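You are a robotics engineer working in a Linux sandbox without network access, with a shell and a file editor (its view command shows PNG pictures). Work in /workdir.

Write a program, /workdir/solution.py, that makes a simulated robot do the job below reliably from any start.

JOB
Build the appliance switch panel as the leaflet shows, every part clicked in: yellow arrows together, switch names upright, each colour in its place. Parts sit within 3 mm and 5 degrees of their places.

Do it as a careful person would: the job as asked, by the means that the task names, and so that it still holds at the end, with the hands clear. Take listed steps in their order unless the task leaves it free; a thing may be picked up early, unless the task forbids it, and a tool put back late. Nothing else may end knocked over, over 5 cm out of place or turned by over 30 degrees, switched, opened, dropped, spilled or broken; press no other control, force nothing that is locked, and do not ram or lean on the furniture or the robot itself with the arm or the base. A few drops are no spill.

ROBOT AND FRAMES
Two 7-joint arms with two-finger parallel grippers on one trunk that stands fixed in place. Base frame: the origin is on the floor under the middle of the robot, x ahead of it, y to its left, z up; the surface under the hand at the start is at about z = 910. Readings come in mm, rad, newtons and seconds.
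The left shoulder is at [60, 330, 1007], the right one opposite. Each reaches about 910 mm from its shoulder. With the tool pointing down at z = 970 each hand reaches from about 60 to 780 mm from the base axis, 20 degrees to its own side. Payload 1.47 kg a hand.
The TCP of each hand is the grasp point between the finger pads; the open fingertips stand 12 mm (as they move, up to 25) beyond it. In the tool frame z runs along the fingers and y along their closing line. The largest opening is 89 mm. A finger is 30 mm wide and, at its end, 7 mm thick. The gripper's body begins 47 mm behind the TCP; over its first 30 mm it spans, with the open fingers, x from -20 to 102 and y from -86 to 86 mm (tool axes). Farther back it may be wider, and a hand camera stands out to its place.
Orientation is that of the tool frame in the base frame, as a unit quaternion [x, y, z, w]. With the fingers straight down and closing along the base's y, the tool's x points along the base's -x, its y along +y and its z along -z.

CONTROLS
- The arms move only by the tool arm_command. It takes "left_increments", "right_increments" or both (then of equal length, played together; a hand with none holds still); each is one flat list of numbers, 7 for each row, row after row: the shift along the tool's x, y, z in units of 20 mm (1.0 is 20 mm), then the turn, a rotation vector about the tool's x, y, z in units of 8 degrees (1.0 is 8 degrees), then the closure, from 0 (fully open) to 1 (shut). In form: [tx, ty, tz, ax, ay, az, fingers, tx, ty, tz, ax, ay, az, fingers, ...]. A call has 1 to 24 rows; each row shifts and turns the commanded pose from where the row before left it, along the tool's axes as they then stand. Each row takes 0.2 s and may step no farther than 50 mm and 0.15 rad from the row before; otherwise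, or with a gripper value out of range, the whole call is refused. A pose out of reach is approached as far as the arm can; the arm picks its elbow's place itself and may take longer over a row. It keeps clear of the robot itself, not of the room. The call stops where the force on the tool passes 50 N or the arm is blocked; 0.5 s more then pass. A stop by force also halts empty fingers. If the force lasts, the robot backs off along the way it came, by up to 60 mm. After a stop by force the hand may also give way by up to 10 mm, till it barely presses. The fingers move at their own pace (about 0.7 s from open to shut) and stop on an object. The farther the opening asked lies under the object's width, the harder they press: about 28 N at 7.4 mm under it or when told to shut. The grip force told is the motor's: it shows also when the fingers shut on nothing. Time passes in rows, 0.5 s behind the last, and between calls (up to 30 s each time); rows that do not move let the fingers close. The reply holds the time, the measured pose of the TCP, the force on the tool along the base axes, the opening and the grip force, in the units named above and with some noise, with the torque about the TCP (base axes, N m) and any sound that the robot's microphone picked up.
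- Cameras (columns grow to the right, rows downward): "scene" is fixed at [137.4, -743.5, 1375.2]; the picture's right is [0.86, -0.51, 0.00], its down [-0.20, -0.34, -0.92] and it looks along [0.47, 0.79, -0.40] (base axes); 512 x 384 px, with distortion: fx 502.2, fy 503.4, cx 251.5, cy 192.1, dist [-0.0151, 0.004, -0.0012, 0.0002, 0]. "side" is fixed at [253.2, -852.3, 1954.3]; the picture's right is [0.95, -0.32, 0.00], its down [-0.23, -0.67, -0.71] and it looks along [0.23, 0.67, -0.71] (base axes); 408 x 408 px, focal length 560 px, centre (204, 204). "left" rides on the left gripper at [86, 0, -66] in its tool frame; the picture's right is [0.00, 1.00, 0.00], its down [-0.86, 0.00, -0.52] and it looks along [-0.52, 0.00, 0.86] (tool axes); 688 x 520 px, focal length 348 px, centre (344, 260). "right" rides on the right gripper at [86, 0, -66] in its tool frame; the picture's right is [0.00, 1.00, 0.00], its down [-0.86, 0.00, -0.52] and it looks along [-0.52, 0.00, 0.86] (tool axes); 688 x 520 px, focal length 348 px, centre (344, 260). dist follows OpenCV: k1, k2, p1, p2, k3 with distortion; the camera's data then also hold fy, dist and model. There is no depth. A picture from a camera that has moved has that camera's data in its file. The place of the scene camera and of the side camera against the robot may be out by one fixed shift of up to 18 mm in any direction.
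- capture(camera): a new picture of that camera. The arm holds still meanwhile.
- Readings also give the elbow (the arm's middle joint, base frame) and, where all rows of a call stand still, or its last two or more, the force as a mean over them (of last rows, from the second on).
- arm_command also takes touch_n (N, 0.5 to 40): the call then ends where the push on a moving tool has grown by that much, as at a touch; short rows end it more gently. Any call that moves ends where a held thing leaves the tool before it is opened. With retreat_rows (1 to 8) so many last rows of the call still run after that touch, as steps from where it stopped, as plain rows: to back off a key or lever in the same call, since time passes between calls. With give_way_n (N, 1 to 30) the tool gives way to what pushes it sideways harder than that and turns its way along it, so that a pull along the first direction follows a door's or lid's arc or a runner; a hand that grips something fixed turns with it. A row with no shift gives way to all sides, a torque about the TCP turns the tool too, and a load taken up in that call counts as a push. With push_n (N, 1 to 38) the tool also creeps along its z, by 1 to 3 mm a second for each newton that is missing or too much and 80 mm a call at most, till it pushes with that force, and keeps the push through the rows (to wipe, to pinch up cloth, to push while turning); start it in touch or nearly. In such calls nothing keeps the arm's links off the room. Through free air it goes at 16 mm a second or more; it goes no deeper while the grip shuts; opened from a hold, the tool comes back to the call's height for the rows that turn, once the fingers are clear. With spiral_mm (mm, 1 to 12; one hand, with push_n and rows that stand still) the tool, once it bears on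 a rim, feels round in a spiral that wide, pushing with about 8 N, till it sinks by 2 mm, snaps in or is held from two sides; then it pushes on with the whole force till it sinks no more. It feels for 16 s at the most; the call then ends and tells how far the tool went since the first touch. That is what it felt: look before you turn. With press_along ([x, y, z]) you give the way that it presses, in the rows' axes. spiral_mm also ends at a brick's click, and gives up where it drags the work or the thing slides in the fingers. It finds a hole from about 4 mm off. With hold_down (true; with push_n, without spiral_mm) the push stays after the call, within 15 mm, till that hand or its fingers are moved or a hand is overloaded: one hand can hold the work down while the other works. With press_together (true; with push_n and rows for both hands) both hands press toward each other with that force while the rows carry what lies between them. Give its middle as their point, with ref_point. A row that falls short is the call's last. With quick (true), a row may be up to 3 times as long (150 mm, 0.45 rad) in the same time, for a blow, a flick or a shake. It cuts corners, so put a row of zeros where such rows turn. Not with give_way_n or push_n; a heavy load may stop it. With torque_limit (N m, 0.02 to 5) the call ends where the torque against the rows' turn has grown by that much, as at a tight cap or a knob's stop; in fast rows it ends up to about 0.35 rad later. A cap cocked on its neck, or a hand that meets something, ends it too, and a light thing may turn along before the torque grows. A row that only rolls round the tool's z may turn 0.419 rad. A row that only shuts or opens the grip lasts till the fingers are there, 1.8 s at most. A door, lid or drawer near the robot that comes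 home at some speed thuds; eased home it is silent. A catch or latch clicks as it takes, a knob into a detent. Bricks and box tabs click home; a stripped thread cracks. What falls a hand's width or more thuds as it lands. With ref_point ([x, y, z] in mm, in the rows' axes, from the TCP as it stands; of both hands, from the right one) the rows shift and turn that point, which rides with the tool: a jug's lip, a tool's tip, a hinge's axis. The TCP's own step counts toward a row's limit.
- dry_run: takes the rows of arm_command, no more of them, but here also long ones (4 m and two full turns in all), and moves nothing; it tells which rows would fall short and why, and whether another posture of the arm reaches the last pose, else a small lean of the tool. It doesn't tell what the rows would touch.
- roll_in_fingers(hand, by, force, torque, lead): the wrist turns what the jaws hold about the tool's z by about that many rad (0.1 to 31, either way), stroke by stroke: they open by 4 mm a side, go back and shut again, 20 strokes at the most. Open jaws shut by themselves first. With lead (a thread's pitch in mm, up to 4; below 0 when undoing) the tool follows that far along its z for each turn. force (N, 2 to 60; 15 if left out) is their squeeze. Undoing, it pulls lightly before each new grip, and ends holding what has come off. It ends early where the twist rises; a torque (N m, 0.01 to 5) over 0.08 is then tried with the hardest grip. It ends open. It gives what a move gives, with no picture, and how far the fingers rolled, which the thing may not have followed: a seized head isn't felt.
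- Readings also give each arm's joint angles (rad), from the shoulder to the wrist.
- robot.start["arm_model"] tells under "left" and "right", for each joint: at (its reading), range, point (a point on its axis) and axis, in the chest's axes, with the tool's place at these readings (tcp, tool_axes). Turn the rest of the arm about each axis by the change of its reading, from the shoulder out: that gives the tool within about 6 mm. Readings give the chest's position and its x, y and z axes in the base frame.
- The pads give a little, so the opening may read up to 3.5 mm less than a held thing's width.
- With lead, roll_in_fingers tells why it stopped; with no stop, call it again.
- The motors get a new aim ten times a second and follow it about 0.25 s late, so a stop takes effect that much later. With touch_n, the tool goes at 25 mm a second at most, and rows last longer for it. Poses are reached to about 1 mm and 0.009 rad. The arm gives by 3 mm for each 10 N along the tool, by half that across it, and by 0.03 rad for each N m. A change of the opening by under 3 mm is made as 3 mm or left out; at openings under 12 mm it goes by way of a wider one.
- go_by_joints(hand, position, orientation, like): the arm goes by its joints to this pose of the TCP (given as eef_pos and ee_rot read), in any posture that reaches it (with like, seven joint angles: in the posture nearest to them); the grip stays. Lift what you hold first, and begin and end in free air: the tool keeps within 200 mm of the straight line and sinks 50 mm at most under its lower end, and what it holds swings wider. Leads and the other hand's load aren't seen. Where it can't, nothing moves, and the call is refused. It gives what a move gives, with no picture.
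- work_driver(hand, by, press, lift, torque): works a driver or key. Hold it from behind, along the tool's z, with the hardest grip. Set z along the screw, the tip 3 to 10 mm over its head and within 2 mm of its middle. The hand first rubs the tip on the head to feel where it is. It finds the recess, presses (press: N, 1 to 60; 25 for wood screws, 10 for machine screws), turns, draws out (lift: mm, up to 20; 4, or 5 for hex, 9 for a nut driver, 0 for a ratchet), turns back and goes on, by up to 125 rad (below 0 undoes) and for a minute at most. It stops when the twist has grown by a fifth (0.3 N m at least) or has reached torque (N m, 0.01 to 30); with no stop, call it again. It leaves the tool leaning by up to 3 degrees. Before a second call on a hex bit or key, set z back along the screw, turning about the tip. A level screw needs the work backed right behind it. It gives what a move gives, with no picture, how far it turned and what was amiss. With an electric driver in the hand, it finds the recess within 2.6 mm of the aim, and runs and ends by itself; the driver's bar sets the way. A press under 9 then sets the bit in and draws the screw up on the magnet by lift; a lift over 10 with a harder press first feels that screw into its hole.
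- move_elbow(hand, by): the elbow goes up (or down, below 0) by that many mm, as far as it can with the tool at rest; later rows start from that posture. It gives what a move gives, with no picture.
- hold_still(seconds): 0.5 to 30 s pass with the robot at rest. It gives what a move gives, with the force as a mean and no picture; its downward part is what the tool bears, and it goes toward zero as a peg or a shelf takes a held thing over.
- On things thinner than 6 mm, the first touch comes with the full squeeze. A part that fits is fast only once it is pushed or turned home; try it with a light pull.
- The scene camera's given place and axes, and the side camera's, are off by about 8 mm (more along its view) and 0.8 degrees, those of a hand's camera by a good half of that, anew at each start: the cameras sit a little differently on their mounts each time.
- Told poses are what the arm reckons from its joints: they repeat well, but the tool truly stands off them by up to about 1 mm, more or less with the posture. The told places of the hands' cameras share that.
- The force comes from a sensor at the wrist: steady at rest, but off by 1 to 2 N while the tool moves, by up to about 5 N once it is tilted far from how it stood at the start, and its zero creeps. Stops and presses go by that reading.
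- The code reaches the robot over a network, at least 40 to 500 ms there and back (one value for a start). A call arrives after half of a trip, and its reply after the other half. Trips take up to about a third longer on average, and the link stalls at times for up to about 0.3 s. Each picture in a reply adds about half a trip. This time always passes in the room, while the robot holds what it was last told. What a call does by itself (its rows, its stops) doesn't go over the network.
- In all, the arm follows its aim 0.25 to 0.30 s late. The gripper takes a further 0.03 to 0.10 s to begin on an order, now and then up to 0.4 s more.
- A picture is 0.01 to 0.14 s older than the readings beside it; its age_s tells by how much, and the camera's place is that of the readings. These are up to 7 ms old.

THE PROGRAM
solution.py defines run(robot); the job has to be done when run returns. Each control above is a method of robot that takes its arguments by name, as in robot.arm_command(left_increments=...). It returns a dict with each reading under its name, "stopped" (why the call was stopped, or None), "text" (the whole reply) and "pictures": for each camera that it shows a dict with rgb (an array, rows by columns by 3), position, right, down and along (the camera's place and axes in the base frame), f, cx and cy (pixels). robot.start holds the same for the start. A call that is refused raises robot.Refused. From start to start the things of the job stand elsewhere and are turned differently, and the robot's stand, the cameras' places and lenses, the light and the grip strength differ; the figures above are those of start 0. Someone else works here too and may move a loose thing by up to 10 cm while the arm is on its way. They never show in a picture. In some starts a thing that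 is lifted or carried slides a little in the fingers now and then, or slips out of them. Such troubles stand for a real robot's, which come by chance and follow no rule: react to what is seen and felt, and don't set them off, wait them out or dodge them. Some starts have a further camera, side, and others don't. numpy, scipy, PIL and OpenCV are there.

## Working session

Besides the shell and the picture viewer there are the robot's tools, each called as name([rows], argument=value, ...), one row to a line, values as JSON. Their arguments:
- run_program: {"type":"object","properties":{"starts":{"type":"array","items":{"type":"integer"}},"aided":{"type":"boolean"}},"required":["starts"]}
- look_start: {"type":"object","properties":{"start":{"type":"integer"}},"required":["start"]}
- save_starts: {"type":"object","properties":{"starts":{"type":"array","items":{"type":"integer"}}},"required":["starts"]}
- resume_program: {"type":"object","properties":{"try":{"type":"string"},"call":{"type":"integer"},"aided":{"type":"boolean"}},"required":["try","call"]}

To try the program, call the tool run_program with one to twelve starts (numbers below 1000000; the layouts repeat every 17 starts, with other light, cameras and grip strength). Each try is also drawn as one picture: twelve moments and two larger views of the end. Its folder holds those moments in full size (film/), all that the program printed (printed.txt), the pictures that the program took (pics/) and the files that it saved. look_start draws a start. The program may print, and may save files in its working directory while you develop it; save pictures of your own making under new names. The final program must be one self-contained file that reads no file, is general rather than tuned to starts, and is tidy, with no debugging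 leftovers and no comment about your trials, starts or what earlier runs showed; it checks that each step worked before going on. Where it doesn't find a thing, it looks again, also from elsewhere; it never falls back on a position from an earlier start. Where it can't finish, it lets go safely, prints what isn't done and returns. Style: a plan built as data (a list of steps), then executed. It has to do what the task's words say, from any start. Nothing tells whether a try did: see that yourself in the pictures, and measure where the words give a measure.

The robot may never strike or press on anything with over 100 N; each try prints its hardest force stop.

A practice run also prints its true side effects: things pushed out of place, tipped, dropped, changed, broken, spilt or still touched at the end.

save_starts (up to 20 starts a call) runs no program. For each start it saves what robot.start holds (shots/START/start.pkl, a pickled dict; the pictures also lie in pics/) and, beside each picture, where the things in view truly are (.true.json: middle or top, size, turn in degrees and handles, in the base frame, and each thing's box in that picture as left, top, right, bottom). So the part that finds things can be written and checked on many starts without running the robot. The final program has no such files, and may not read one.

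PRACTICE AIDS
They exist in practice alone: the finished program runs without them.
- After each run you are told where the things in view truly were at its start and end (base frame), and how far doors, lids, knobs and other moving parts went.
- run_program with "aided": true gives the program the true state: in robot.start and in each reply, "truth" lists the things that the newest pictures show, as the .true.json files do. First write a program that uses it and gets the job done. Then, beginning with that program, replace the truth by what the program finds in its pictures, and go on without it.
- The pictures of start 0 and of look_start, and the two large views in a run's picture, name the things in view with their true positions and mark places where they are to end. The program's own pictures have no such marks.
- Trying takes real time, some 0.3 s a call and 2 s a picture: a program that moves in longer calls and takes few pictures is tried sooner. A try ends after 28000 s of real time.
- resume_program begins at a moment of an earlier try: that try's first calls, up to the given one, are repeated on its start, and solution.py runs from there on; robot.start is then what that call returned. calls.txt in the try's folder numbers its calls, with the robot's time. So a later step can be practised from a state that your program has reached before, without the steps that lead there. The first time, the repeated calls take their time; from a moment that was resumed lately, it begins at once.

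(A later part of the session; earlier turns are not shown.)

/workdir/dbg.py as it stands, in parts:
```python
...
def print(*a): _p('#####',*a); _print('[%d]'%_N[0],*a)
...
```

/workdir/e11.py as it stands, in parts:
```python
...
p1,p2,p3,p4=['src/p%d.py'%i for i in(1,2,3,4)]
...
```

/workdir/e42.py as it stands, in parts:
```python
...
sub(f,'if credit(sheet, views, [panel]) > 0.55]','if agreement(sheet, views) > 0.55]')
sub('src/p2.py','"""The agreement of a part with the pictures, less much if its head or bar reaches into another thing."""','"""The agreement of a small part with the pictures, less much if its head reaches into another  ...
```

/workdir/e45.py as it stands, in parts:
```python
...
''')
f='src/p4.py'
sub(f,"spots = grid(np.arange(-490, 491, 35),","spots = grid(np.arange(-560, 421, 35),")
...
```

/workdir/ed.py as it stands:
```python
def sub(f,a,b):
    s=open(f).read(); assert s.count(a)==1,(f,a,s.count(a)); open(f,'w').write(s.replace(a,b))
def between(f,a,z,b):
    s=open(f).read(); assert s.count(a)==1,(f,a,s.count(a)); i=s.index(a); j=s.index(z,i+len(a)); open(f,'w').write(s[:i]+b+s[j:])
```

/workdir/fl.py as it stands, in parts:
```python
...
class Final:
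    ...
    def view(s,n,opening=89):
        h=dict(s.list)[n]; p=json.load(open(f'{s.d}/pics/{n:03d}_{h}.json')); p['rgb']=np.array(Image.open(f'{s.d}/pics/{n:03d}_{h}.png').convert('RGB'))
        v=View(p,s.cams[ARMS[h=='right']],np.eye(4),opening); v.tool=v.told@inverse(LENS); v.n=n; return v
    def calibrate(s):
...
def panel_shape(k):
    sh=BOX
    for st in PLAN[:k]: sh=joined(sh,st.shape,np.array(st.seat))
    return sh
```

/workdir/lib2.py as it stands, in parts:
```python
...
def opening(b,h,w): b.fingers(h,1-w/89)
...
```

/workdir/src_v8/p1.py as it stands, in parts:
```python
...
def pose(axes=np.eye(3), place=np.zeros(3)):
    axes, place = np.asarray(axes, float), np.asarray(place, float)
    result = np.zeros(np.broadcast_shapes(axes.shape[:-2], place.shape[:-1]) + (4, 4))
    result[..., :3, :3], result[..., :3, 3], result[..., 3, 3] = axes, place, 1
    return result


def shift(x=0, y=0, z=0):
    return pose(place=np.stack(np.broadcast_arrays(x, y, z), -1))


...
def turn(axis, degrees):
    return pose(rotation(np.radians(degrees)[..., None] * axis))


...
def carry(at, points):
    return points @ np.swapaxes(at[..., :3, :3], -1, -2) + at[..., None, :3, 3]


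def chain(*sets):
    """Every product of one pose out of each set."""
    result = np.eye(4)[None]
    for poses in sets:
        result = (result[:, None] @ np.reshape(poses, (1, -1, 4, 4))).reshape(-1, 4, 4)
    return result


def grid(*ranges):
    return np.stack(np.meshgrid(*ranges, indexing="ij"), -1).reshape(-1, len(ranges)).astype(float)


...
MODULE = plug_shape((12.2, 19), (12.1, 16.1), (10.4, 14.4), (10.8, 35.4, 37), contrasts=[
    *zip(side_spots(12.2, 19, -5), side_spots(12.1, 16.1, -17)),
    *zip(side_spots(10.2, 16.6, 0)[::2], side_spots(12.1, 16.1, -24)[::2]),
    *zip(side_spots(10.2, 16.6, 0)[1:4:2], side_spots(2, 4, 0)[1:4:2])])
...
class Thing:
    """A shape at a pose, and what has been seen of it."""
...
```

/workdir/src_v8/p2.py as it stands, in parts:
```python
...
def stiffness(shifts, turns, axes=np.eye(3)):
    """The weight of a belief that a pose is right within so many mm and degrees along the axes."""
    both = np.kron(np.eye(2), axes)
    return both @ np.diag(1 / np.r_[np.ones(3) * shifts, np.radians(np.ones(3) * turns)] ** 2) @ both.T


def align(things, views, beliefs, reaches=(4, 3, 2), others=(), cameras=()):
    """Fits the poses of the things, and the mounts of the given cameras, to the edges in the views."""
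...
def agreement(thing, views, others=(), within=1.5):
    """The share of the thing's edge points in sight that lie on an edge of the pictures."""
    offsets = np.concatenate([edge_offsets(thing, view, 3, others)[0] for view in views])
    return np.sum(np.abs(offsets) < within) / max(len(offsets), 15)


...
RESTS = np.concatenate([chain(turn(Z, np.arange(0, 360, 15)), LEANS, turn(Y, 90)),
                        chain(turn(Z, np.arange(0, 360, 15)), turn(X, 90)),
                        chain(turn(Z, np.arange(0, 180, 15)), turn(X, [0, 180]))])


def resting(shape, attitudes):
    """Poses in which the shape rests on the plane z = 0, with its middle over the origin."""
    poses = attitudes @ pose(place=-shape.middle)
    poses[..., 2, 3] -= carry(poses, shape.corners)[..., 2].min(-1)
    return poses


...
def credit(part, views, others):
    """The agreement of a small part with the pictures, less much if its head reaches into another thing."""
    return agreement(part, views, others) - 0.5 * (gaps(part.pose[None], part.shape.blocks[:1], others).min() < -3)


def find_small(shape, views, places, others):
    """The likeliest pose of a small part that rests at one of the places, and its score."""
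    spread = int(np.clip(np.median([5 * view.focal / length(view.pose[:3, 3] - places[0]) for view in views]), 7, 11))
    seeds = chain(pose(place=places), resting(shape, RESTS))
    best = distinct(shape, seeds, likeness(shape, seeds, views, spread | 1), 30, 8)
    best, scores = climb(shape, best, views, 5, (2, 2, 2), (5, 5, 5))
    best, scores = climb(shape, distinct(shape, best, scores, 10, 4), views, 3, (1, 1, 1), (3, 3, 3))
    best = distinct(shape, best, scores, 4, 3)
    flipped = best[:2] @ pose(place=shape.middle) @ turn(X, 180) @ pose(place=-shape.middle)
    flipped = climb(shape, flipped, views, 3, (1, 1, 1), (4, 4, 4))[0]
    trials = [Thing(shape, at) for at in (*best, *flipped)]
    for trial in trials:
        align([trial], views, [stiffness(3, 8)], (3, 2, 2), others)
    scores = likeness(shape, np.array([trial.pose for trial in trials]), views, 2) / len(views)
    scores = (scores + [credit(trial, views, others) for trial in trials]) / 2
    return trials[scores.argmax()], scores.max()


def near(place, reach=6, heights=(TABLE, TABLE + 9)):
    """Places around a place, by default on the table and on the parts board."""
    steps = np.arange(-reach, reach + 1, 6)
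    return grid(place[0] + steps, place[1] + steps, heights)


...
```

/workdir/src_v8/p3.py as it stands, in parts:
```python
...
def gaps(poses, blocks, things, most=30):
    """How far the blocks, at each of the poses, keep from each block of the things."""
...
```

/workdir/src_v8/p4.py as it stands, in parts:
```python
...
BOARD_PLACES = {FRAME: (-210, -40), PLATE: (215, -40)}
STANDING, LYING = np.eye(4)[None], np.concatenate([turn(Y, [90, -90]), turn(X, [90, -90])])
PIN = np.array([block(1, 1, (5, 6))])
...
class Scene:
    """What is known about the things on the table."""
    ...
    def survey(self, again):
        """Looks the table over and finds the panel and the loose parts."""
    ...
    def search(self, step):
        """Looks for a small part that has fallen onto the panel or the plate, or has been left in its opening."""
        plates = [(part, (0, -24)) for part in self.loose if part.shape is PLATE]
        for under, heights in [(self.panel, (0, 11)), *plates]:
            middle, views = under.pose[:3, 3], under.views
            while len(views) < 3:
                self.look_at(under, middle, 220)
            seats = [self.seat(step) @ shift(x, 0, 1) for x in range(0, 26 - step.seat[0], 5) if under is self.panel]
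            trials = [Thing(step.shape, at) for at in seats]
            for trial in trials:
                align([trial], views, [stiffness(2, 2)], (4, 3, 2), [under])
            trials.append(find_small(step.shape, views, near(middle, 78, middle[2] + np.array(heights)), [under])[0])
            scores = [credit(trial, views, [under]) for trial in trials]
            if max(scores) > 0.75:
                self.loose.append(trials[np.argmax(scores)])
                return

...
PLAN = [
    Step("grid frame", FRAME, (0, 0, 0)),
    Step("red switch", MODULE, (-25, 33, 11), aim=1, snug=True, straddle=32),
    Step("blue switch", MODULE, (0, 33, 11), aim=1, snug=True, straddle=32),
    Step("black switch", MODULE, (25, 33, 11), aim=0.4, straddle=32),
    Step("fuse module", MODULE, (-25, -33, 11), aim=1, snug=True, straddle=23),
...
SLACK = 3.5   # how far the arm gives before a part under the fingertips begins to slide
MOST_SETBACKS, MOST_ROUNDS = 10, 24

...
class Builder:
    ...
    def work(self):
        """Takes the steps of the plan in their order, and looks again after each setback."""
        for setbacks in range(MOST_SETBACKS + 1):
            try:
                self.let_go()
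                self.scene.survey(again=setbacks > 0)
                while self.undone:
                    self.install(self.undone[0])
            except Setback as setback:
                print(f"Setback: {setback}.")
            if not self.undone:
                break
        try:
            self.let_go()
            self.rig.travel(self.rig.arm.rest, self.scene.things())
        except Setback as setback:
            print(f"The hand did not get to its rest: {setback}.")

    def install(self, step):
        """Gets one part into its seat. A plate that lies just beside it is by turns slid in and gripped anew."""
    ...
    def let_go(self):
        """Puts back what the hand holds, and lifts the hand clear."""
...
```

View /tmp/a.png

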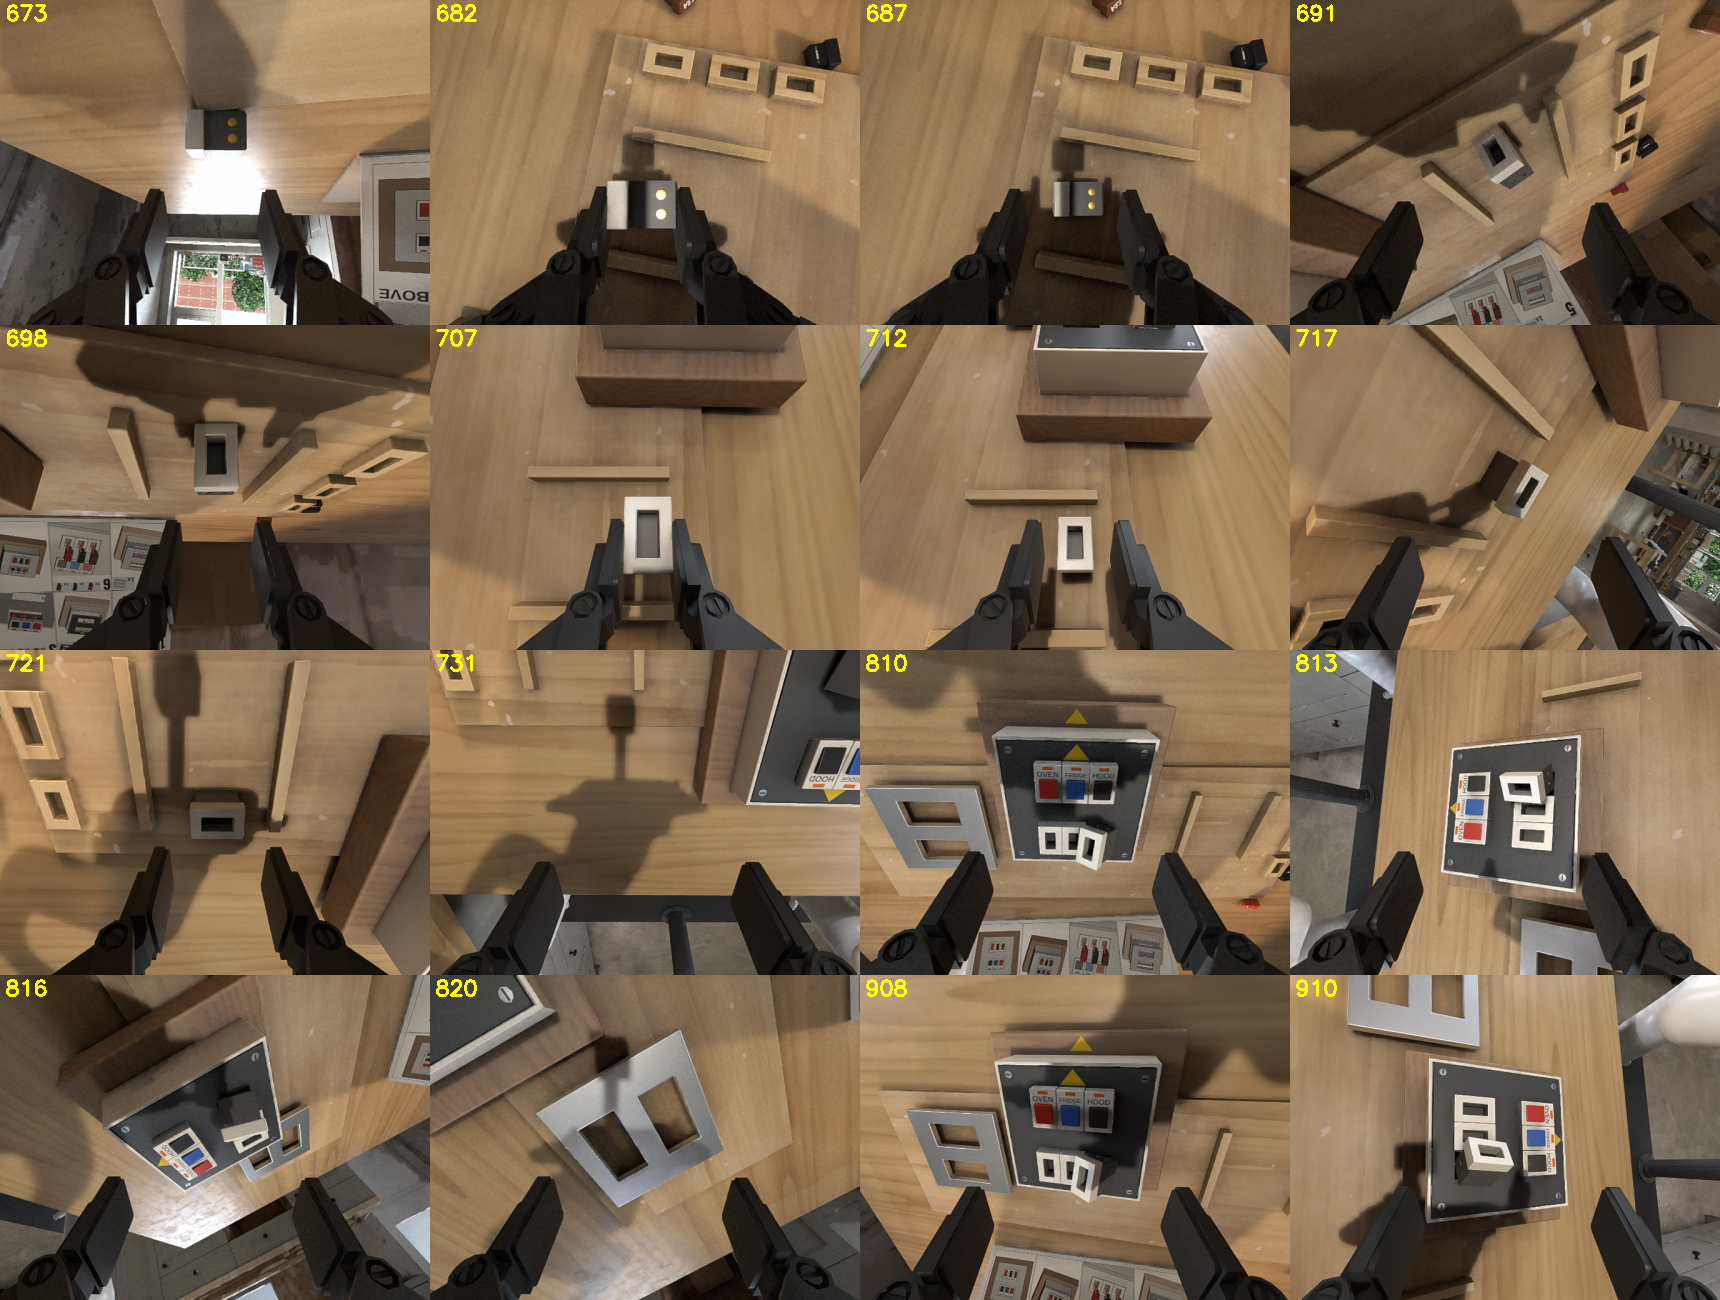

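```bash
cd /workdir; export OMP_NUM_THREADS=1 OPENBLAS_NUM_THREADS=1; ls runs/036_start5/pics | grep -E '^(810|813)'; cat > t53.py <<'E'
from fl import *
import os
d='036_start5'; R=Final(d); R.calibrate(); L=[n for n,h in R.list]
groups=[(810,813,816),(908,910,914),(1009,1011,1015),(1107,1109,1112),(1202,1204,1208),(1304,1307,1310),(1408,1410,1414),(1507,1509,1512)]
panel=Thing(panel_shape(6),shift(478,-65,1004)@turn(Z,89))
def views(g):
    V=[R.view(n) for n in g]; align([panel],V,[stiffness(3,2)],(8,6,4,3,2)); return V
if __name__=='__main__':
  for g in groups[:3]:
    V=views(g); print(g,panel.pose[:3,3],'agr %.2f'%agreement(panel,V))
    t0=time.time(); m=panel.pose[:3,3]; f,s=find_small(MODULE,V,near(m,78,m[2]+np.array((0,11))),[panel]); print('  flat',f.middle,f.pose[:3,2].round(2).tolist(),'%.2f %.2f'%(s,credit(f,V,[panel])),'%.0fs'%(time.time()-t0))
    T=chain(turn(Z,np.arange(0,360,30)),turn(Y,np.arange(20,161,20)),turn(Z,np.arange(0,180,20)))
    old=rl.RESTS; rl.RESTS=T; t0=time.time(); seat=(panel.pose@shift(25,-33,0))[:3,3]
    f,s=find_small(MODULE,V,near(seat,18,m[2]+np.array((-14,-7,0))),[panel]); print('  tumb',f.middle,f.pose[:3,2].round(2).tolist(),'%.2f %.2f'%(s,credit(f,V,[panel])),'%.0fs'%(time.time()-t0),carry(f.pose,MODULE.corners)[:,2].min(),gaps(f.pose[None],MODULE.blocks,[panel]).min()); rl.RESTS=old
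E
timeout 550 python3 t53.py
```

```text
810_right.json
810_right.png
813_right.json
813_right.png
(810, 813, 816) [ 477.8  -65.6 1003.6] agr 0.87
  flat [ 504.6  -49.7 1023.4] [-0.13, -0.08, 0.99] 0.70 0.53 6s
  tumb [ 508.   -41.6 1020.2] [-0.26, -0.57, 0.78] 0.94 0.78 3s 996.2245444519302 -0.13536542115142502
(908, 910, 914) [ 478.1  -66.7 1005. ] agr 0.88
  flat [ 443.6  -73.9 1012.3] [-1.0, 0.04, -0.0] 0.51 0.19 6s
  tumb [ 508.1  -42.9 1021.9] [-0.26, -0.55, 0.79] 1.08 0.94 3s 997.8736293952943 0.2812877703466192
(1009, 1011, 1015) [ 478.1  -66.8 1005.2] agr 0.88
  flat [ 443.7  -70.9 1011.1] [-0.99, -0.01, 0.13] 0.50 0.21 5s
  tumb [ 508.2  -43.2 1022.1] [-0.27, -0.54, 0.8] 1.08 0.95 3s 997.9885511158775 0.22146153062956753
```

```bash
cd /workdir; cat st104.py; echo ------; cat rs_base.py; echo ------; cat rs3.py; echo -----; cat dbg.py; cat ed.py
```

```text
_ST={'cams': [([[0.9999975964369816, 0.0015317803737492674, 0.0015686838893565526, 4.721107996497819], [-0.0015334108500302736, 0.9999982848581191, 0.0010387165082293831, 2.6066999900561885], [-0.001567090113279921, -0.0010411194485050051, 0.9999982301478686, 1.0484996330424352], [0.0, 0.0, 0.0, 1.0]], [0.18422365188598633, 0.31453490257263184], 4.70822811126709), ([[0.9999847729959821, -0.004865891027232996, 0.002603244261621992, -0.8120652645654863], [0.004854132029251993, 0.9999780733641727, 0.004504463688352414, -0.4500951185858602], [-0.002625105410676749, -0.004491758607515428, 0.9999864663715178, 1.186140299595205], [0.0, 0.0, 0.0, 1.0]], [0.20639896392822266, 0.30495595932006836], 4.872976303100586)], 'panel': [[-0.9939946837844859, -0.10934750644598756, 0.0009917827471556328, 561.4882901040515], [0.10935071691845091, -0.9939822665611182, 0.006439841928340572, -87.95619546705437], [0.00028163380618372025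, 0.0065097308751608796, 0.9999703169609188, 1003.920902947393], [0.0, 0.0, 0.0, 1.0]], 'target': [[0.9939946837844859, 0.10934750644598744, 0.0009917827471556328, 561.4982079315231], [-0.10935071691845079, 0.9939822665611182, 0.006439841928340572, -87.89179704777096], [-0.00028163380618372106, -0.0065097308751608796, 0.9999703169609188, 1013.9206061170022], [0.0, 0.0, 0.0, 1.0]], 'grip': [[1.0, 1.2246467991473532e-16, 1.2246467991473532e-16, -3.0379775087647355e-15], [1.2246467991473532e-16, -1.0, 0.0, 0.0], [1.2246467991473532e-16, 1.4997597826618576e-32, -1.0, 16.30696892263054], [0.0, 0.0, 0.0, 1.0]], 'fixtures': [[[0.04153645529274061, 0.9991369885535846, 3.1397267462543654e-05, 584.6805908241917], [-0.9991369890064147, 0.04153645498764232, 1.0308028733755787e-05, -67.68450907642116], [8.995001600275667e-06, -3.179833025021087e-05, 0.999999999453978, 918.7621875602189], [0.0, 0.0, 0.0, 1.0]], [[-0.05921445141546703, 0.4616761686744957, -0.8850699204139769, 801.5897903705546], [-0.9982417857826587, -0.025038319531744995, 0.05372540993304959, -95.206458469364], [0.0026430779430957636, 0.8866950985728206, 0.4623470734263621, 911.8686875610637], [0.0, 0.0, 0.0, 1.0]]], 'spots': [[334.5, 412.3, 909.8], [364.5, 413.6, 909.8], [394.5, 414.8, 909.8], [424.4, 416.1, 909.8], [454.4, 417.3, 909.8], [484.4, 418.6, 909.8], [514.4, 419.8, 909.8], [544.3, 421.1, 909.8], [574.3, 422.3, 909.8], [604.3, 423.6, 909.8], [634.3, 424.8, 909.8], [664.2, 426.0, 909.8], [694.2, 427.3, 909.8], [724.2, 428.5, 909.8], [754.2, 429.8, 909.8], [784.1, 431.0, 909.8], [366.0, 378.6, 909.8], [395.9, 379.9, 909.8], [425.9, 381.1, 909.8], [455.9, 382.4, 909.8], [485.9, 383.6, 909.8], [515.8, 384.8, 909.8], [545.8, 386.1, 909.8], [575.8, 387.3, 909.8], [605.7, 388.6, 909.8], [635.7, 389.8, 909.8], [665.7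, 391.1, 909.8], [695.7, 392.3, 909.8], [725.6, 393.6, 909.8], [755.6, 394.8, 909.8], [785.6, 396.1, 909.8], [307.5, 341.2, 909.8], [337.4, 342.4, 909.8], [367.4, 343.6, 909.8], [397.4, 344.9, 909.8], [427.4, 346.1, 909.8], [457.3, 347.4, 909.8], [487.3, 348.6, 909.8], [517.3, 349.9, 909.8], [547.3, 351.1, 909.8], [577.2, 352.4, 909.8], [607.2, 353.6, 909.8], [637.2, 354.9, 909.8], [667.1, 356.1, 909.8], [697.1, 357.4, 909.8], [727.1, 358.6, 909.8], [757.1, 359.8, 909.8], [787.0, 361.1, 909.8], [308.9, 306.2, 909.8], [338.9, 307.4, 909.8], [368.9, 308.7, 909.8], [398.8, 309.9, 909.8], [758.5, 324.9, 909.8], [788.5, 326.1, 909.8], [310.4, 271.2, 909.8], [340.3, 272.5, 909.8], [370.3, 273.7, 909.8], [400.3, 275.0, 909.8], [760.0, 289.9, 909.8], [790.0, 291.2, 909.8], [311.8, 236.2, 909.8], [341.8, 237.5, 909.8], [371.8, 238.7, 909.8], [401.7, 240.0, 909.8], [671.5, 251.2, 918.8], [761.4, 254.9, 909.8], [791.4, 256.2, 909.8], [313.3, 201.3, 909.8], [343.2, 202.5, 909.8], [373.2, 203.8, 909.8], [403.2, 205.0, 909.8], [643.0, 215.0, 918.8], [673.0, 216.2, 918.8], [762.9, 220.0, 909.8], [792.9, 221.2, 909.8], [314.7, 166.3, 909.8], [344.7, 167.6, 909.8], [374.7, 168.8, 909.8], [404.7, 170.0, 909.8], [644.4, 180.0, 918.8], [674.4, 181.3, 918.8], [764.3, 185.0, 909.8], [794.3, 186.2, 909.8], [316.2, 131.3, 909.8], [346.2, 132.6, 909.8], [376.1, 133.8, 909.8], [406.1, 135.1, 909.8], [496.0, 138.8, 918.8], [526.0, 140.1, 918.8], [556.0, 141.3, 918.8], [585.9, 142.5, 918.8], [615.9, 143.8, 918.8], [645.9, 145.0, 918.8], [675.9, 146.3, 918.8], [765.8, 150.0, 909.8], [795.8, 151.3, 909.8], [317.6, 96.4, 909.8], [347.6, 97.6, 909.8], [377.6, 98.9, 909.8], [407.6, 100.1, 909.8], [647.4, 110.1, 918.8], [677.3, 111.3, 918.8], [767.2, 115.1, 909.8], [797.2, 116.3, 909.8], [319.1, 61.4, 909.8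], [349.1, 62.6, 909.8], [379.0, 63.9, 909.8], [409.0, 65.1, 909.8], [648.8, 75.1, 918.8], [678.8, 76.3, 918.8], [768.7, 80.1, 909.8], [798.7, 81.3, 909.8], [320.5, 26.4, 909.8], [350.5, 27.7, 909.8], [380.5, 28.9, 909.8], [410.5, 30.2, 909.8], [500.4, 33.9, 918.8], [530.4, 35.1, 918.8], [560.3, 36.4, 918.8], [590.3, 37.6, 918.8], [620.3, 38.9, 918.8], [650.3, 40.1, 918.8], [680.2, 41.4, 918.8], [770.2, 45.1, 909.8], [800.1, 46.4, 909.8], [322.0, -8.5, 909.8], [352.0, -7.3, 909.8], [381.9, -6.1, 909.8], [411.9, -4.8, 909.8], [501.8, -1.1, 918.8], [531.8, 0.2, 918.8], [561.8, 1.4, 918.8], [591.8, 2.7, 918.8], [621.7, 3.9, 918.8], [651.7, 5.2, 918.8], [681.7, 6.4, 918.8], [771.6, 10.1, 909.8], [801.6, 11.4, 909.8], [323.5, -43.5, 909.8], [353.4, -42.3, 909.8], [383.4, -41.0, 909.8], [413.4, -39.8, 909.8], [503.3, -36.0, 918.8], [533.3, -34.8, 918.8], [563.2, -33.5, 918.8], [593.2, -32.3, 918.8], [623.2, -31.1, 918.8], [653.2, -29.8, 918.8], [683.1, -28.6, 918.8], [773.1, -24.8, 909.8], [803.0, -23.6, 909.8], [324.9, -78.5, 909.8], [354.9, -77.2, 909.8], [384.9, -76.0, 909.8], [414.8, -74.7, 909.8], [504.7, -71.0, 918.8], [534.7, -69.8, 918.8], [564.7, -68.5, 918.8], [594.7, -67.3, 918.8], [624.6, -66.0, 918.8], [654.6, -64.8, 918.8], [684.6, -63.5, 918.8], [774.5, -59.8, 909.8], [804.5, -58.5, 909.8], [326.4, -113.5, 909.8], [356.3, -112.2, 909.8], [386.3, -111.0, 909.8], [416.3, -109.7, 909.8], [506.2, -106.0, 918.8], [536.2, -104.7, 918.8], [566.2, -103.5, 918.8], [596.1, -102.2, 918.8], [626.1, -101.0, 918.8], [656.1, -99.7, 918.8], [686.0, -98.5, 918.8], [776.0, -94.8, 909.8], [805.9, -93.5, 909.8], [327.8, -148.4, 909.8], [357.8, -147.2, 909.8], [387.8, -145.9, 909.8], [417.7, -144.7, 909.8], [507.7, -140.9, 918.8], [537.6, -139.7, 918.8], [567.6, -138.5, 918.8], [597.6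, -137.2, 918.8], [627.6, -136.0, 918.8], [657.5, -134.7, 918.8], [687.5, -133.5, 918.8], [777.4, -129.7, 909.8], [807.4, -128.5, 909.8], [329.3, -183.4, 909.8], [359.2, -182.1, 909.8], [389.2, -180.9, 909.8], [419.2, -179.7, 909.8], [509.1, -175.9, 918.8], [539.1, -174.7, 918.8], [569.1, -173.4, 918.8], [599.0, -172.2, 918.8], [629.0, -170.9, 918.8], [659.0, -169.7, 918.8], [689.0, -168.4, 918.8], [778.9, -164.7, 909.8], [808.9, -163.5, 909.8], [330.7, -218.4, 909.8], [360.7, -217.1, 909.8], [390.7, -215.9, 909.8], [420.6, -214.6, 909.8], [660.4, -204.7, 918.8], [690.4, -203.4, 918.8], [780.3, -199.7, 909.8], [810.3, -198.4, 909.8], [332.2, -253.3, 909.8], [362.1, -252.1, 909.8], [392.1, -250.8, 909.8], [422.1, -249.6, 909.8], [661.9, -239.6, 918.8], [691.9, -238.4, 918.8], [781.8, -234.6, 909.8], [333.6, -288.3, 909.8], [363.6, -287.1, 909.8], [393.6, -285.8, 909.8], [423.5, -284.6, 909.8], [513.5, -280.8, 918.8], [543.4, -279.6, 918.8], [573.4, -278.3, 918.8], [603.4, -277.1, 918.8], [633.4, -275.8, 918.8], [663.3, -274.6, 918.8], [693.3, -273.3, 918.8], [783.2, -269.6, 909.8], [335.1, -323.3, 909.8], [365.1, -322.0, 909.8], [395.0, -320.8, 909.8], [425.0, -319.5, 909.8], [664.8, -309.6, 918.8], [694.8, -308.3, 918.8], [784.7, -304.6, 909.8], [814.7, -303.3, 909.8], [336.5, -358.2, 909.8], [366.5, -357.0, 909.8], [396.5, -355.8, 909.8], [426.5, -354.5, 909.8], [666.3, -344.5, 918.8], [696.2, -343.3, 918.8], [786.1, -339.6, 909.8], [816.1, -338.3, 909.8], [338.0, -393.2, 909.8], [368.0, -392.0, 909.8], [397.9, -390.7, 909.8], [427.9, -389.5, 909.8], [517.8, -385.7, 918.8], [547.8, -384.5, 918.8], [577.8, -383.2, 918.8], [607.8, -382.0, 918.8], [637.7, -380.8, 918.8], [667.7, -379.5, 918.8], [697.7, -378.3, 918.8], [787.6, -374.5, 909.8], [817.6, -373.3, 909.8], [339.4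, -428.2, 909.8], [369.4, -426.9, 909.8], [399.4, -425.7, 909.8], [429.4, -424.4, 909.8], [789.1, -409.5, 909.8], [819.0, -408.2, 909.8], [340.9, -463.2, 909.8], [370.9, -461.9, 909.8], [400.8, -460.7, 909.8], [430.8, -459.4, 909.8], [790.5, -444.5, 909.8], [820.5, -443.2, 909.8], [342.4, -498.1, 909.8], [372.3, -496.9, 909.8], [402.3, -495.6, 909.8], [432.3, -494.4, 909.8], [462.2, -493.1, 909.8], [492.2, -491.9, 909.8], [522.2, -490.6, 909.8], [552.2, -489.4, 909.8], [582.1, -488.2, 909.8], [612.1, -486.9, 909.8], [642.1, -485.7, 909.8], [672.1, -484.4, 909.8], [702.0, -483.2, 909.8], [732.0, -481.9, 909.8], [762.0, -480.7, 909.8], [792.0, -479.4, 909.8], [821.9, -478.2, 909.8], [343.8, -533.1, 909.8], [373.8, -531.8, 909.8], [403.8, -530.6, 909.8], [433.7, -529.4, 909.8], [463.7, -528.1, 909.8], [493.7, -526.9, 909.8], [523.6, -525.6, 909.8], [553.6, -524.4, 909.8], [583.6, -523.1, 909.8], [613.6, -521.9, 909.8], [643.5, -520.6, 909.8], [673.5, -519.4, 909.8], [703.5, -518.1, 909.8], [733.5, -516.9, 909.8], [763.4, -515.6, 909.8], [793.4, -514.4, 909.8], [823.4, -513.2, 909.8], [345.3, -568.1, 909.8], [375.2, -566.8, 909.8], [405.2, -565.6, 909.8], [435.2, -564.3, 909.8], [465.2, -563.1, 909.8], [495.1, -561.8, 909.8], [525.1, -560.6, 909.8], [555.1, -559.3, 909.8], [585.1, -558.1, 909.8], [615.0, -556.8, 909.8], [645.0, -555.6, 909.8], [675.0, -554.4, 909.8], [704.9, -553.1, 909.8], [734.9, -551.9, 909.8], [764.9, -550.6, 909.8], [794.9, -549.4, 909.8], [824.8, -548.1, 909.8]], 'carriers': [([[-0.026064444433316555, 0.9426849063984014, -0.33266471406661074, 621.092780692802], [-0.1611409107155182, -0.33238787169605233, -0.9292749375955117, 322.63452333865695], [-0.9865871738625815, 0.02938486001337917, 0.16056860954694158, 918.1442791949485], [0.0, 0.0, 0.0, 1.0]], 'brown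 fuse carrier', 0.5528357625007629), ([[-0.16756107320765937, 0.030674092927010593, -0.98538438528759, 641.9286669592157], [-0.03850866591463157, -0.9989566869256519, -0.02454832572702613, 379.5262902109173], [-0.9851093184997143, 0.03383249428626277, 0.1685674729459907, 918.2614255401002], [0.0, 0.0, 0.0, 1.0]], 'black fuse carrier', 0.28157931566238403), ([[-0.028282974110126428, -0.8351283304780425, -0.5493275389132097, 638.5150795840059], [0.055656627342558405, -0.5500105406466832, 0.8333011130500156, 254.12215562160426], [-0.9980493039967204, -0.007005484315964104, 0.06203636015403614, 926.7221104345281], [0.0, 0.0, 0.0, 1.0]], 'red fuse carrier', 1.3621962070465088)], 'plate': [[-0.042511156886313725, -0.9990959794138838, 0.00015955939119586255, 553.9599017147189], [0.999095992105958, -0.042511157924503926, -3.1191953484813805e-06, -283.9006800098139], [9.899430009139539e-06, 0.00015928254764383437, 0.9999999872655357, 942.3006704595621], [0.0, 0.0, 0.0, 1.0]]}
------
def _setup(robot):
    b=Builder(robot); rig,sc=b.rig,b.scene; A=np.array
    for c,x in zip(rig.cameras.values(),_ST['cams']): c.mount,c.wood_tint,c.wood_light=A(x[0]),A(x[1],np.float32),np.float32(x[2])
    sh=BOX
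    for st in PLAN[:7]: sh=joined(sh,st.shape,A(st.seat))
    sc.panel=Thing(sh,A(_ST['panel']),sure=True); sc.fixtures=[Thing(BOARD,A(_ST['fixtures'][0])),Thing(LEAFLET,A(_ST['fixtures'][1]))]; sc.spots=A(_ST['spots'])
    plate=Thing(PLATE,A(_ST['plate']),'face plate',True); sc.loose=[plate]+[Thing(CARRIER,A(p),n,redness=r or None) for p,n,r in _ST['carriers']]
    del b.undone[:7]; rig.arm=ARMS[1]; rig.asked[rig.arm]=0; rig.load=Thing(PLATE,inverse(A(_ST['grip']))); b.origin=(plate,plate.pose,HOME_GRIPS[PLATE])
    return b,plate,Move(ARMS[1],HOME_GRIPS[PLATE],A(_ST['grip']),A(_ST['target']),0)
def _truth(b,tag):
    v=b.rig.look(); T={x['name']:x for x in v.truth}
    box=[x for k,x in T.items() if 'back box' in k]; pl=[x for k,x in T.items() if 'plate' in k]
    if box and pl:
        d=np.array(pl[0]['centre'])-box[0]['centre']; print(tag,'plate-box',(b.scene.panel.pose[:3,:3].T@d).round(2).tolist(),'tilt',pl[0]['tilt'],'yaw',pl[0]['yaw'],box[0]['yaw'],'box',box[0]['centre'],'est',b.scene.panel.pose[:3,3])
    else: print(tag,list(T))
------
def _run(robot):
    b,plate,move=_setup(robot); step=PLAN[7]
    ta=Builder.take_aim; n=[0]
    def aim(self,seat):
        ta(self,seat); n[0]+=1
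        if n[0]<=1: self.rig.load.pose=self.rig.load.pose@shift(*_BIAS)
    Builder.take_aim=aim
    b.insert(plate,step,move); _truth(b,'released')
    pr=Builder.press
    def press(self,part,step,miss):
        print('press',miss); pr(self,part,step,miss); _truth(b,'pressed')
    Builder.press=press
    b.press(plate,step,np.zeros(3))
    if not b.rig.clicked: b.install(step)
-----


# ======================= debug harness (not part of the final file)
import time as _t, pickle as _pk, traceback as _tb
np.set_printoptions(precision=1, suppress=True, linewidth=220)
_T0=_t.time(); _N=[0,0]; _TRUTH={}; _PICS=[]; _LOG=open('dbg.txt','w'); _print=print
def _p(*a):
    _print('%4.0f'%(_t.time()-_T0),*a,file=_LOG,flush=True)
def print(*a): _p('#####',*a); _print('[%d]'%_N[0],*a)
_call=Rig.call
def _c(self,control,**k):
    _N[0]+=1; r=None
    try:
        r=_call(self,control,**k); return r
    except Refusal as e: _p('REFUSED',str(e)[:150]); raise
    finally:
        R=self.readings; h=self.arm.name
        if control=='capture' and r:
            self._truth=r.get('truth') or []
        else:
            ex={a:b for a,b in k.items() if a in('touch_n','push_n','spiral_mm')}
            n=len(k.get(h+'_increments',[]))//7
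            notes=[x[:70] for x in R['text'].split('\n') if x.startswith(('heard','the ')) ]
            _p('    c%d'%_N[0],h[0],control[:3],n or '',ex or '',np.array(R[h+'_eef_pos']),'F',np.array(R[h+'_force']),'o',R[h+'_opening'],(R['stopped'] or '')[18:90],notes or '',
               ('dq %.2f'%np.abs(np.array(R[h+'_joint angles'])-k['like']).max()) if 'like' in k else '')
Rig.call=_c
_look=Rig.look
def _l(self):
    v=_look(self); v.n=_N[1]; _N[1]+=1; v.truth=self._truth; v.hand=self.arm.name
    _PICS.append(dict(n=v.n,hand=v.hand,jpg=cv2.imencode('.png',v.rgb)[1] if 0 else None,told=v.told,tool=v.tool,opening=v.opening,truth=v.truth,call=_N[0]))
    _p('    c%d'%_N[0],'PIC',v.n); return v
Rig.look=_l
def _err(t,views):
    tr=[x for v in views[-1:] for x in v.truth]
    if not tr: return ''
    key={FRAME:'grid',PLATE:'plate',MODULE:'module',CARRIER:'carrier'}.get(t.shape,'back box')
    tr=[x for x in tr if key in x['name']]
    if not tr: return ''
    mid=t.middle if key!='back box' else carry(t.pose,np.array([[0,0,-42.5]]))[0]
    x=min(tr,key=lambda x:length(mid-x['centre']))
    return 'TRUE %s d%s tilt %.0f/%s yaw %.1f/%s'%(x['name'],mid+t.pose[:3,2]*2*('switch' in x['name'])-x['centre'],np.degrees(np.arccos(min(t.pose[2,2],1))),x['tilt'],heading(t.pose),x['yaw'])
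def _ov(tag,v,things):
    im=v.rgb.copy()
    for t,col in zip(things,((0,255,0),(255,0,255),(0,200,255))*9):
        P=carry(t.pose,t.shape.points); ok=~v.hidden(P,things)
        for q in v.project(P)[ok]: cv2.circle(im,(int(q[0]*8),int(q[1]*8)),7,col,-1,cv2.LINE_AA,3)
    cv2.putText(im,'%d %s'%(v.n,tag),(4,16),0,.55,(0,255,0),2); cv2.imwrite('ov_%03d_%s.jpg'%(v.n,tag),im[...,::-1],[1,88])
def _wrap(cls,name,after=None):
    f=getattr(cls,name)
    def g(self,*a,**k):
        _p(name,*[x.name for x in a if isinstance(x,(Thing,Step))]); r=None
        try: r=f(self,*a,**k); return r
        finally:
            if after:
                try: after(self,r,*a)
                except Exception: _p(_tb.format_exc())
    setattr(cls,name,g)
def _a_int(s,r,views,w):
    _p('  mounts',[difference(c.mount,np.eye(4))*(1,1,1,57,57,57) for c in s.rig.cameras.values()],'spots',len(s.spots))
    _STATE.append(([c.mount for c in s.rig.cameras.values()],[(c.wood_tint,c.wood_light) for c in s.rig.cameras.values()]))
    if s.panel:
        class V: truth=[x for v in views for x in v.truth]
        for t in [s.panel]+s.loose+s.fixtures: _p('  ',t.name,t.middle,'%.0f'%heading(t.pose),'%.2f'%agreement(t,best_views(views,t.middle,[]) or views,[o for o in s.cover(t) if o is not t]),_err(t,[V]) if t not in s.fixtures else '')
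        for v in views[7:9]+views[19:21]: _ov('survey',v,[s.panel]+s.loose+s.fixtures)
_STATE=[]; MOST_SETBACKS=6
_wrap(Scene,'interpret',_a_int)
def _a_ins(s,r,t):
    _p('  ->',t.name,t.sure,'red %.2f'%t.redness if t.redness else '',t.middle,'z',np.round(t.pose[:3,2],2).tolist(),'agr',np.array([agreement(t,[v],s.cover(t)) for v in t.views])*100,_err(t,t.views))
    for v in t.views[:2]: _ov('insp',v,[t])
_wrap(Scene,'inspect',_a_ins)
_ib=Scene.inspect_box
def _ib2(s):
    n=len(s.panel.views); _ib(s); t=s.panel
    if len(t.views)>n:
        _p('  box',t.pose[:3,3],'agr',np.array([agreement(t,[v]) for v in t.views])*100,_err(t,t.views))
        for v in t.views: _ov('box',v,[t])
Scene.inspect_box=_ib2
def _a_nm(s,r,*a):
    if r:
        part,m,h=r; A=part.pose@m.grip; B=m.target@m.grip
        _p('  MOVE',part.name,'HOME' if h else 'up' if m.target[2,2]>.9 else 'lying',m.arm.name,'cost %.1f'%m.cost,'w %.0f/%.0f'%(m.grips.width,m.grips.opening),'' if m.grips.square else 'ROUGH','tilt %.0f -> %.0f'%tuple(np.degrees(np.arccos(-T[2,2]))*np.sign(T[2,0]+1e-6) for T in(A,B)),m.target[:3,3])
_wrap(Builder,'next_move',_a_nm)
for _n in('pick','set_down','insert','press','let_go'): _wrap(Builder,_n)
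_wrap(Scene,'search',lambda s,r,st:_p('  found',[(t.name,t.middle) for t in s.loose[-1:]]))
_ch=Builder.check_hold
def _ch2(s,v):
    old=s.rig.load.pose; _PICS[v.n]['hold']=([FRAME,PLATE,MODULE,CARRIER].index(s.rig.load.shape),old); _ch(s,v); t=s.rig.held; d=difference(s.rig.load.pose,old)*(1,1,1,57,57,57)
    _p('  hold',d,'agr %.2f'%agreement(t,[v]),_err(t,[v])); _ov('hold',v,[t]); return t
Builder.check_hold=_ch2
_fh=Builder.feel_hold
def _fh2(s,seat):
    old=s.rig.load.pose
    try: _fh(s,seat)
    finally:
        if s.rig.load: _p('  felt',difference(s.rig.load.pose,old)[:3])
Builder.feel_hold=_fh2
_tp=Scene.track_panel
def _tp2(s,v,held):
    old=s.panel.pose; _PICS[v.n]['panel']=(old,len(s.panel.shape.blocks),held.pose)
    try: _tp(s,v,held)
    finally:
        t=s.panel; _p('  panel',difference(t.pose,old)*(1,1,1,57,57,57),'agr %.2f'%agreement(t,[v],[held],2),_err(t,[v])); _ov('hold',v,[held,t])
Scene.track_panel=_tp2
_al=align
def align(things,views,beliefs,reaches=(4,3,2),others=(),cameras=()):
    import sys; fn=sys._getframe(1).f_code.co_name; old=things[0].pose
    _al(things,views,beliefs,reaches,others,cameras)
    if fn in('pick',):
        t=things[0]; _p('  align',fn,difference(t.pose,old)*(1,1,1,57,57,57),'agr %.2f'%agreement(t,views[-1:],others,2.5 if fn=='pick' else 2),_err(t,views))
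        _ov(fn,views[-1],[t]+(list(others) if fn!='pick' else []))
_run=run
def run(robot):
    try: _run(robot)
    except Exception: print(_tb.format_exc())
    _pk.dump((_PICS,_STATE),open('pics.pkl','wb')); import resource; _print('MB',resource.getrusage(0).ru_maxrss//1024,'cpu %.0f'%_t.process_time(),'calls',_N,'real %.0f'%(_t.time()-_T0))
def sub(f,a,b):
    s=open(f).read(); assert s.count(a)==1,(f,a,s.count(a)); open(f,'w').write(s.replace(a,b))
def between(f,a,z,b):
    s=open(f).read(); assert s.count(a)==1,(f,a,s.count(a)); i=s.index(a); j=s.index(z,i+len(a)); open(f,'w').write(s[:i]+b+s[j:])
```

```bash
cd /workdir; export OMP_NUM_THREADS=1 OPENBLAS_NUM_THREADS=1; cat > e46.py <<'E'
from ed import *
P2,P4='src/p2.py','src/p4.py'
sub(P2,'''                        chain(turn(Z, np.arange(0, 180, 15)), turn(X, [0, 180]))])
''','''                        chain(turn(Z, np.arange(0, 180, 15)), turn(X, [0, 180]))])
TUMBLES = chain(turn(Z, np.arange(0, 360, 30)), turn(Y, np.arange(20, 161, 20)), turn(Z, np.arange(0, 180, 20)))
''')
sub(P2,'''def find_small(shape, views, places, others):
    """The likeliest pose of a small part that rests at one of the places, and its score."""''',
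'''def find_small(shape, views, places, others, attitudes=RESTS):
    """The likeliest pose of a small part that rests at one of the places, and its score."""''')
sub(P2,"resting(shape, RESTS))","resting(shape, attitudes))")
sub(P4,'''        """Looks for a small part that has fallen onto the panel or the plate, or has been left in its opening."""''',
'''        """Looks for a small part that lies on the panel or the plate, or stands or leans in one of their windows."""''')
sub(P4,'''            scores = [credit(trial, views, [under]) for trial in trials]
''','''            for window in carry(under.pose, WINDOW_PLACES):
                places = near(window, 18, window[2] + np.array([-14, -7, 0, 7]))
                trials.append(find_small(step.shape, views, places, [under], TUMBLES)[0])
            scores = [credit(trial, views, [under]) for trial in trials]
''')
sub(P4,'''STANDING, LYING =''','''WINDOW_PLACES = grid((-25, 0, 25), (-33, 33), (0,))
STANDING, LYING =''')
between(P4,'''        for setbacks in range(MOST_SETBACKS + 1):''','''        try:
            self.let_go()
            self.rig.travel''','''        hindered = []   # the step at which each setback came
        while self.undone and hindered.count(self.undone[0]) < MOST_SETBACKS:
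            try:
                self.let_go()
                self.scene.survey(again=bool(hindered))
                while self.undone:
                    self.install(self.undone[0])
            except Setback as setback:
                print(f"Setback: {setback}.")
                hindered += self.undone[:1]
''')
sub(P4,"MOST_SETBACKS, MOST_ROUNDS = 10, 24","MOST_SETBACKS, MOST_ROUNDS = 9, 24   # for each step")
E
python3 e46.py; cat > t54.py <<'E'
from t53 import *
import resource
def trial_scores(panel,V,step,k):
    class G: pass
    sc=Scene(G,list(PLAN[k:])); sc.panel=panel; panel.views=V; sc.loose=[]
    out=[]; c=rl.credit
    def cr(t,v,o):
        r=c(t,v,o)
        if sys._getframe(1).f_code.co_name=='<listcomp>' and sys._getframe(2).f_code.co_name=='search' or sys._getframe(1).f_code.co_name=='search': out.append(round(float(r),2))
        return r
    rl.credit=cr; t0=time.time(); sc.search(step); rl.credit=c
    print(step.name,out,[(p.middle,p.pose[:3,2].round(2).tolist()) for p in sc.loose],'%.0fs'%(time.time()-t0),resource.getrusage(0).ru_maxrss//1024,flush=True)
if __name__=='__main__':
  for g in groups:
    V=views(g); trial_scores(panel,V,PLAN[6],6)
  trial_scores(panel,V,PLAN[8],6)
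E
timeout 570 python3 t54.py
```

```text
fuse module [0.57, 0.55, 0.54, 0.19, 0.63, 0.23, 0.79, 0.6] [(array([ 507.9,  -41.6, 1020.2]), [-0.26, -0.58, 0.78])] 30s 228
fuse module [0.58, 0.07, 0.55, 0.22, 0.65, 0.22, 0.93, 0.2] [(array([ 508.1,  -43. , 1021.9]), [-0.26, -0.55, 0.79])] 30s 285
fuse module [0.52, 0.17, 0.57, 0.2, 0.7, 0.18, 0.95, 0.15] [(array([ 508.1,  -43.2, 1022. ]), [-0.27, -0.54, 0.8])] 31s 360
fuse module [0.49, 0.13, 0.5, 0.28, 0.53, 0.2, 0.76, 0.23] [(array([ 507.6,  -42.8, 1021.1]), [-0.27, -0.54, 0.79])] 32s 389
fuse module [0.51, 0.23, 0.03, 0.27, 0.93, 0.26, 0.94, 0.15] [(array([ 508.1,  -43. , 1022.1]), [-0.27, -0.53, 0.8])] 32s 401
fuse module [0.53, 0.48, 0.04, 0.16, 0.85, 0.6, 0.86, 0.16] [(array([ 507.3,  -43.1, 1021.5]), [-0.27, -0.54, 0.8])] 32s 401
fuse module [0.59, 0.91, 0.03, 0.26, 0.92, 0.29, 0.88, 0.27] [(array([ 508.1,  -43. , 1022.2]), [-0.27, -0.54, 0.8])] 33s 401
fuse module [0.65, 0.58, 0.22, 0.21, 0.95, 0.59, 0.94, 0.63] [(array([ 508.4,  -43.5, 1021.1]), [-0.27, -0.53, 0.8])] 32s 401
brown fuse carrier [0.76, 0.72, 0.69, 0.52, 0.54, 0.64, 0.57, 0.54, 0.65, 0.56, 0.45, 0.21, 0.39, 0.35, 0.17, 0.45, 0.16, 0.73] [(array([ 509.4,  -92.9, 1015.4]), [0.01, 0.04, 1.0])] 30s 401
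```

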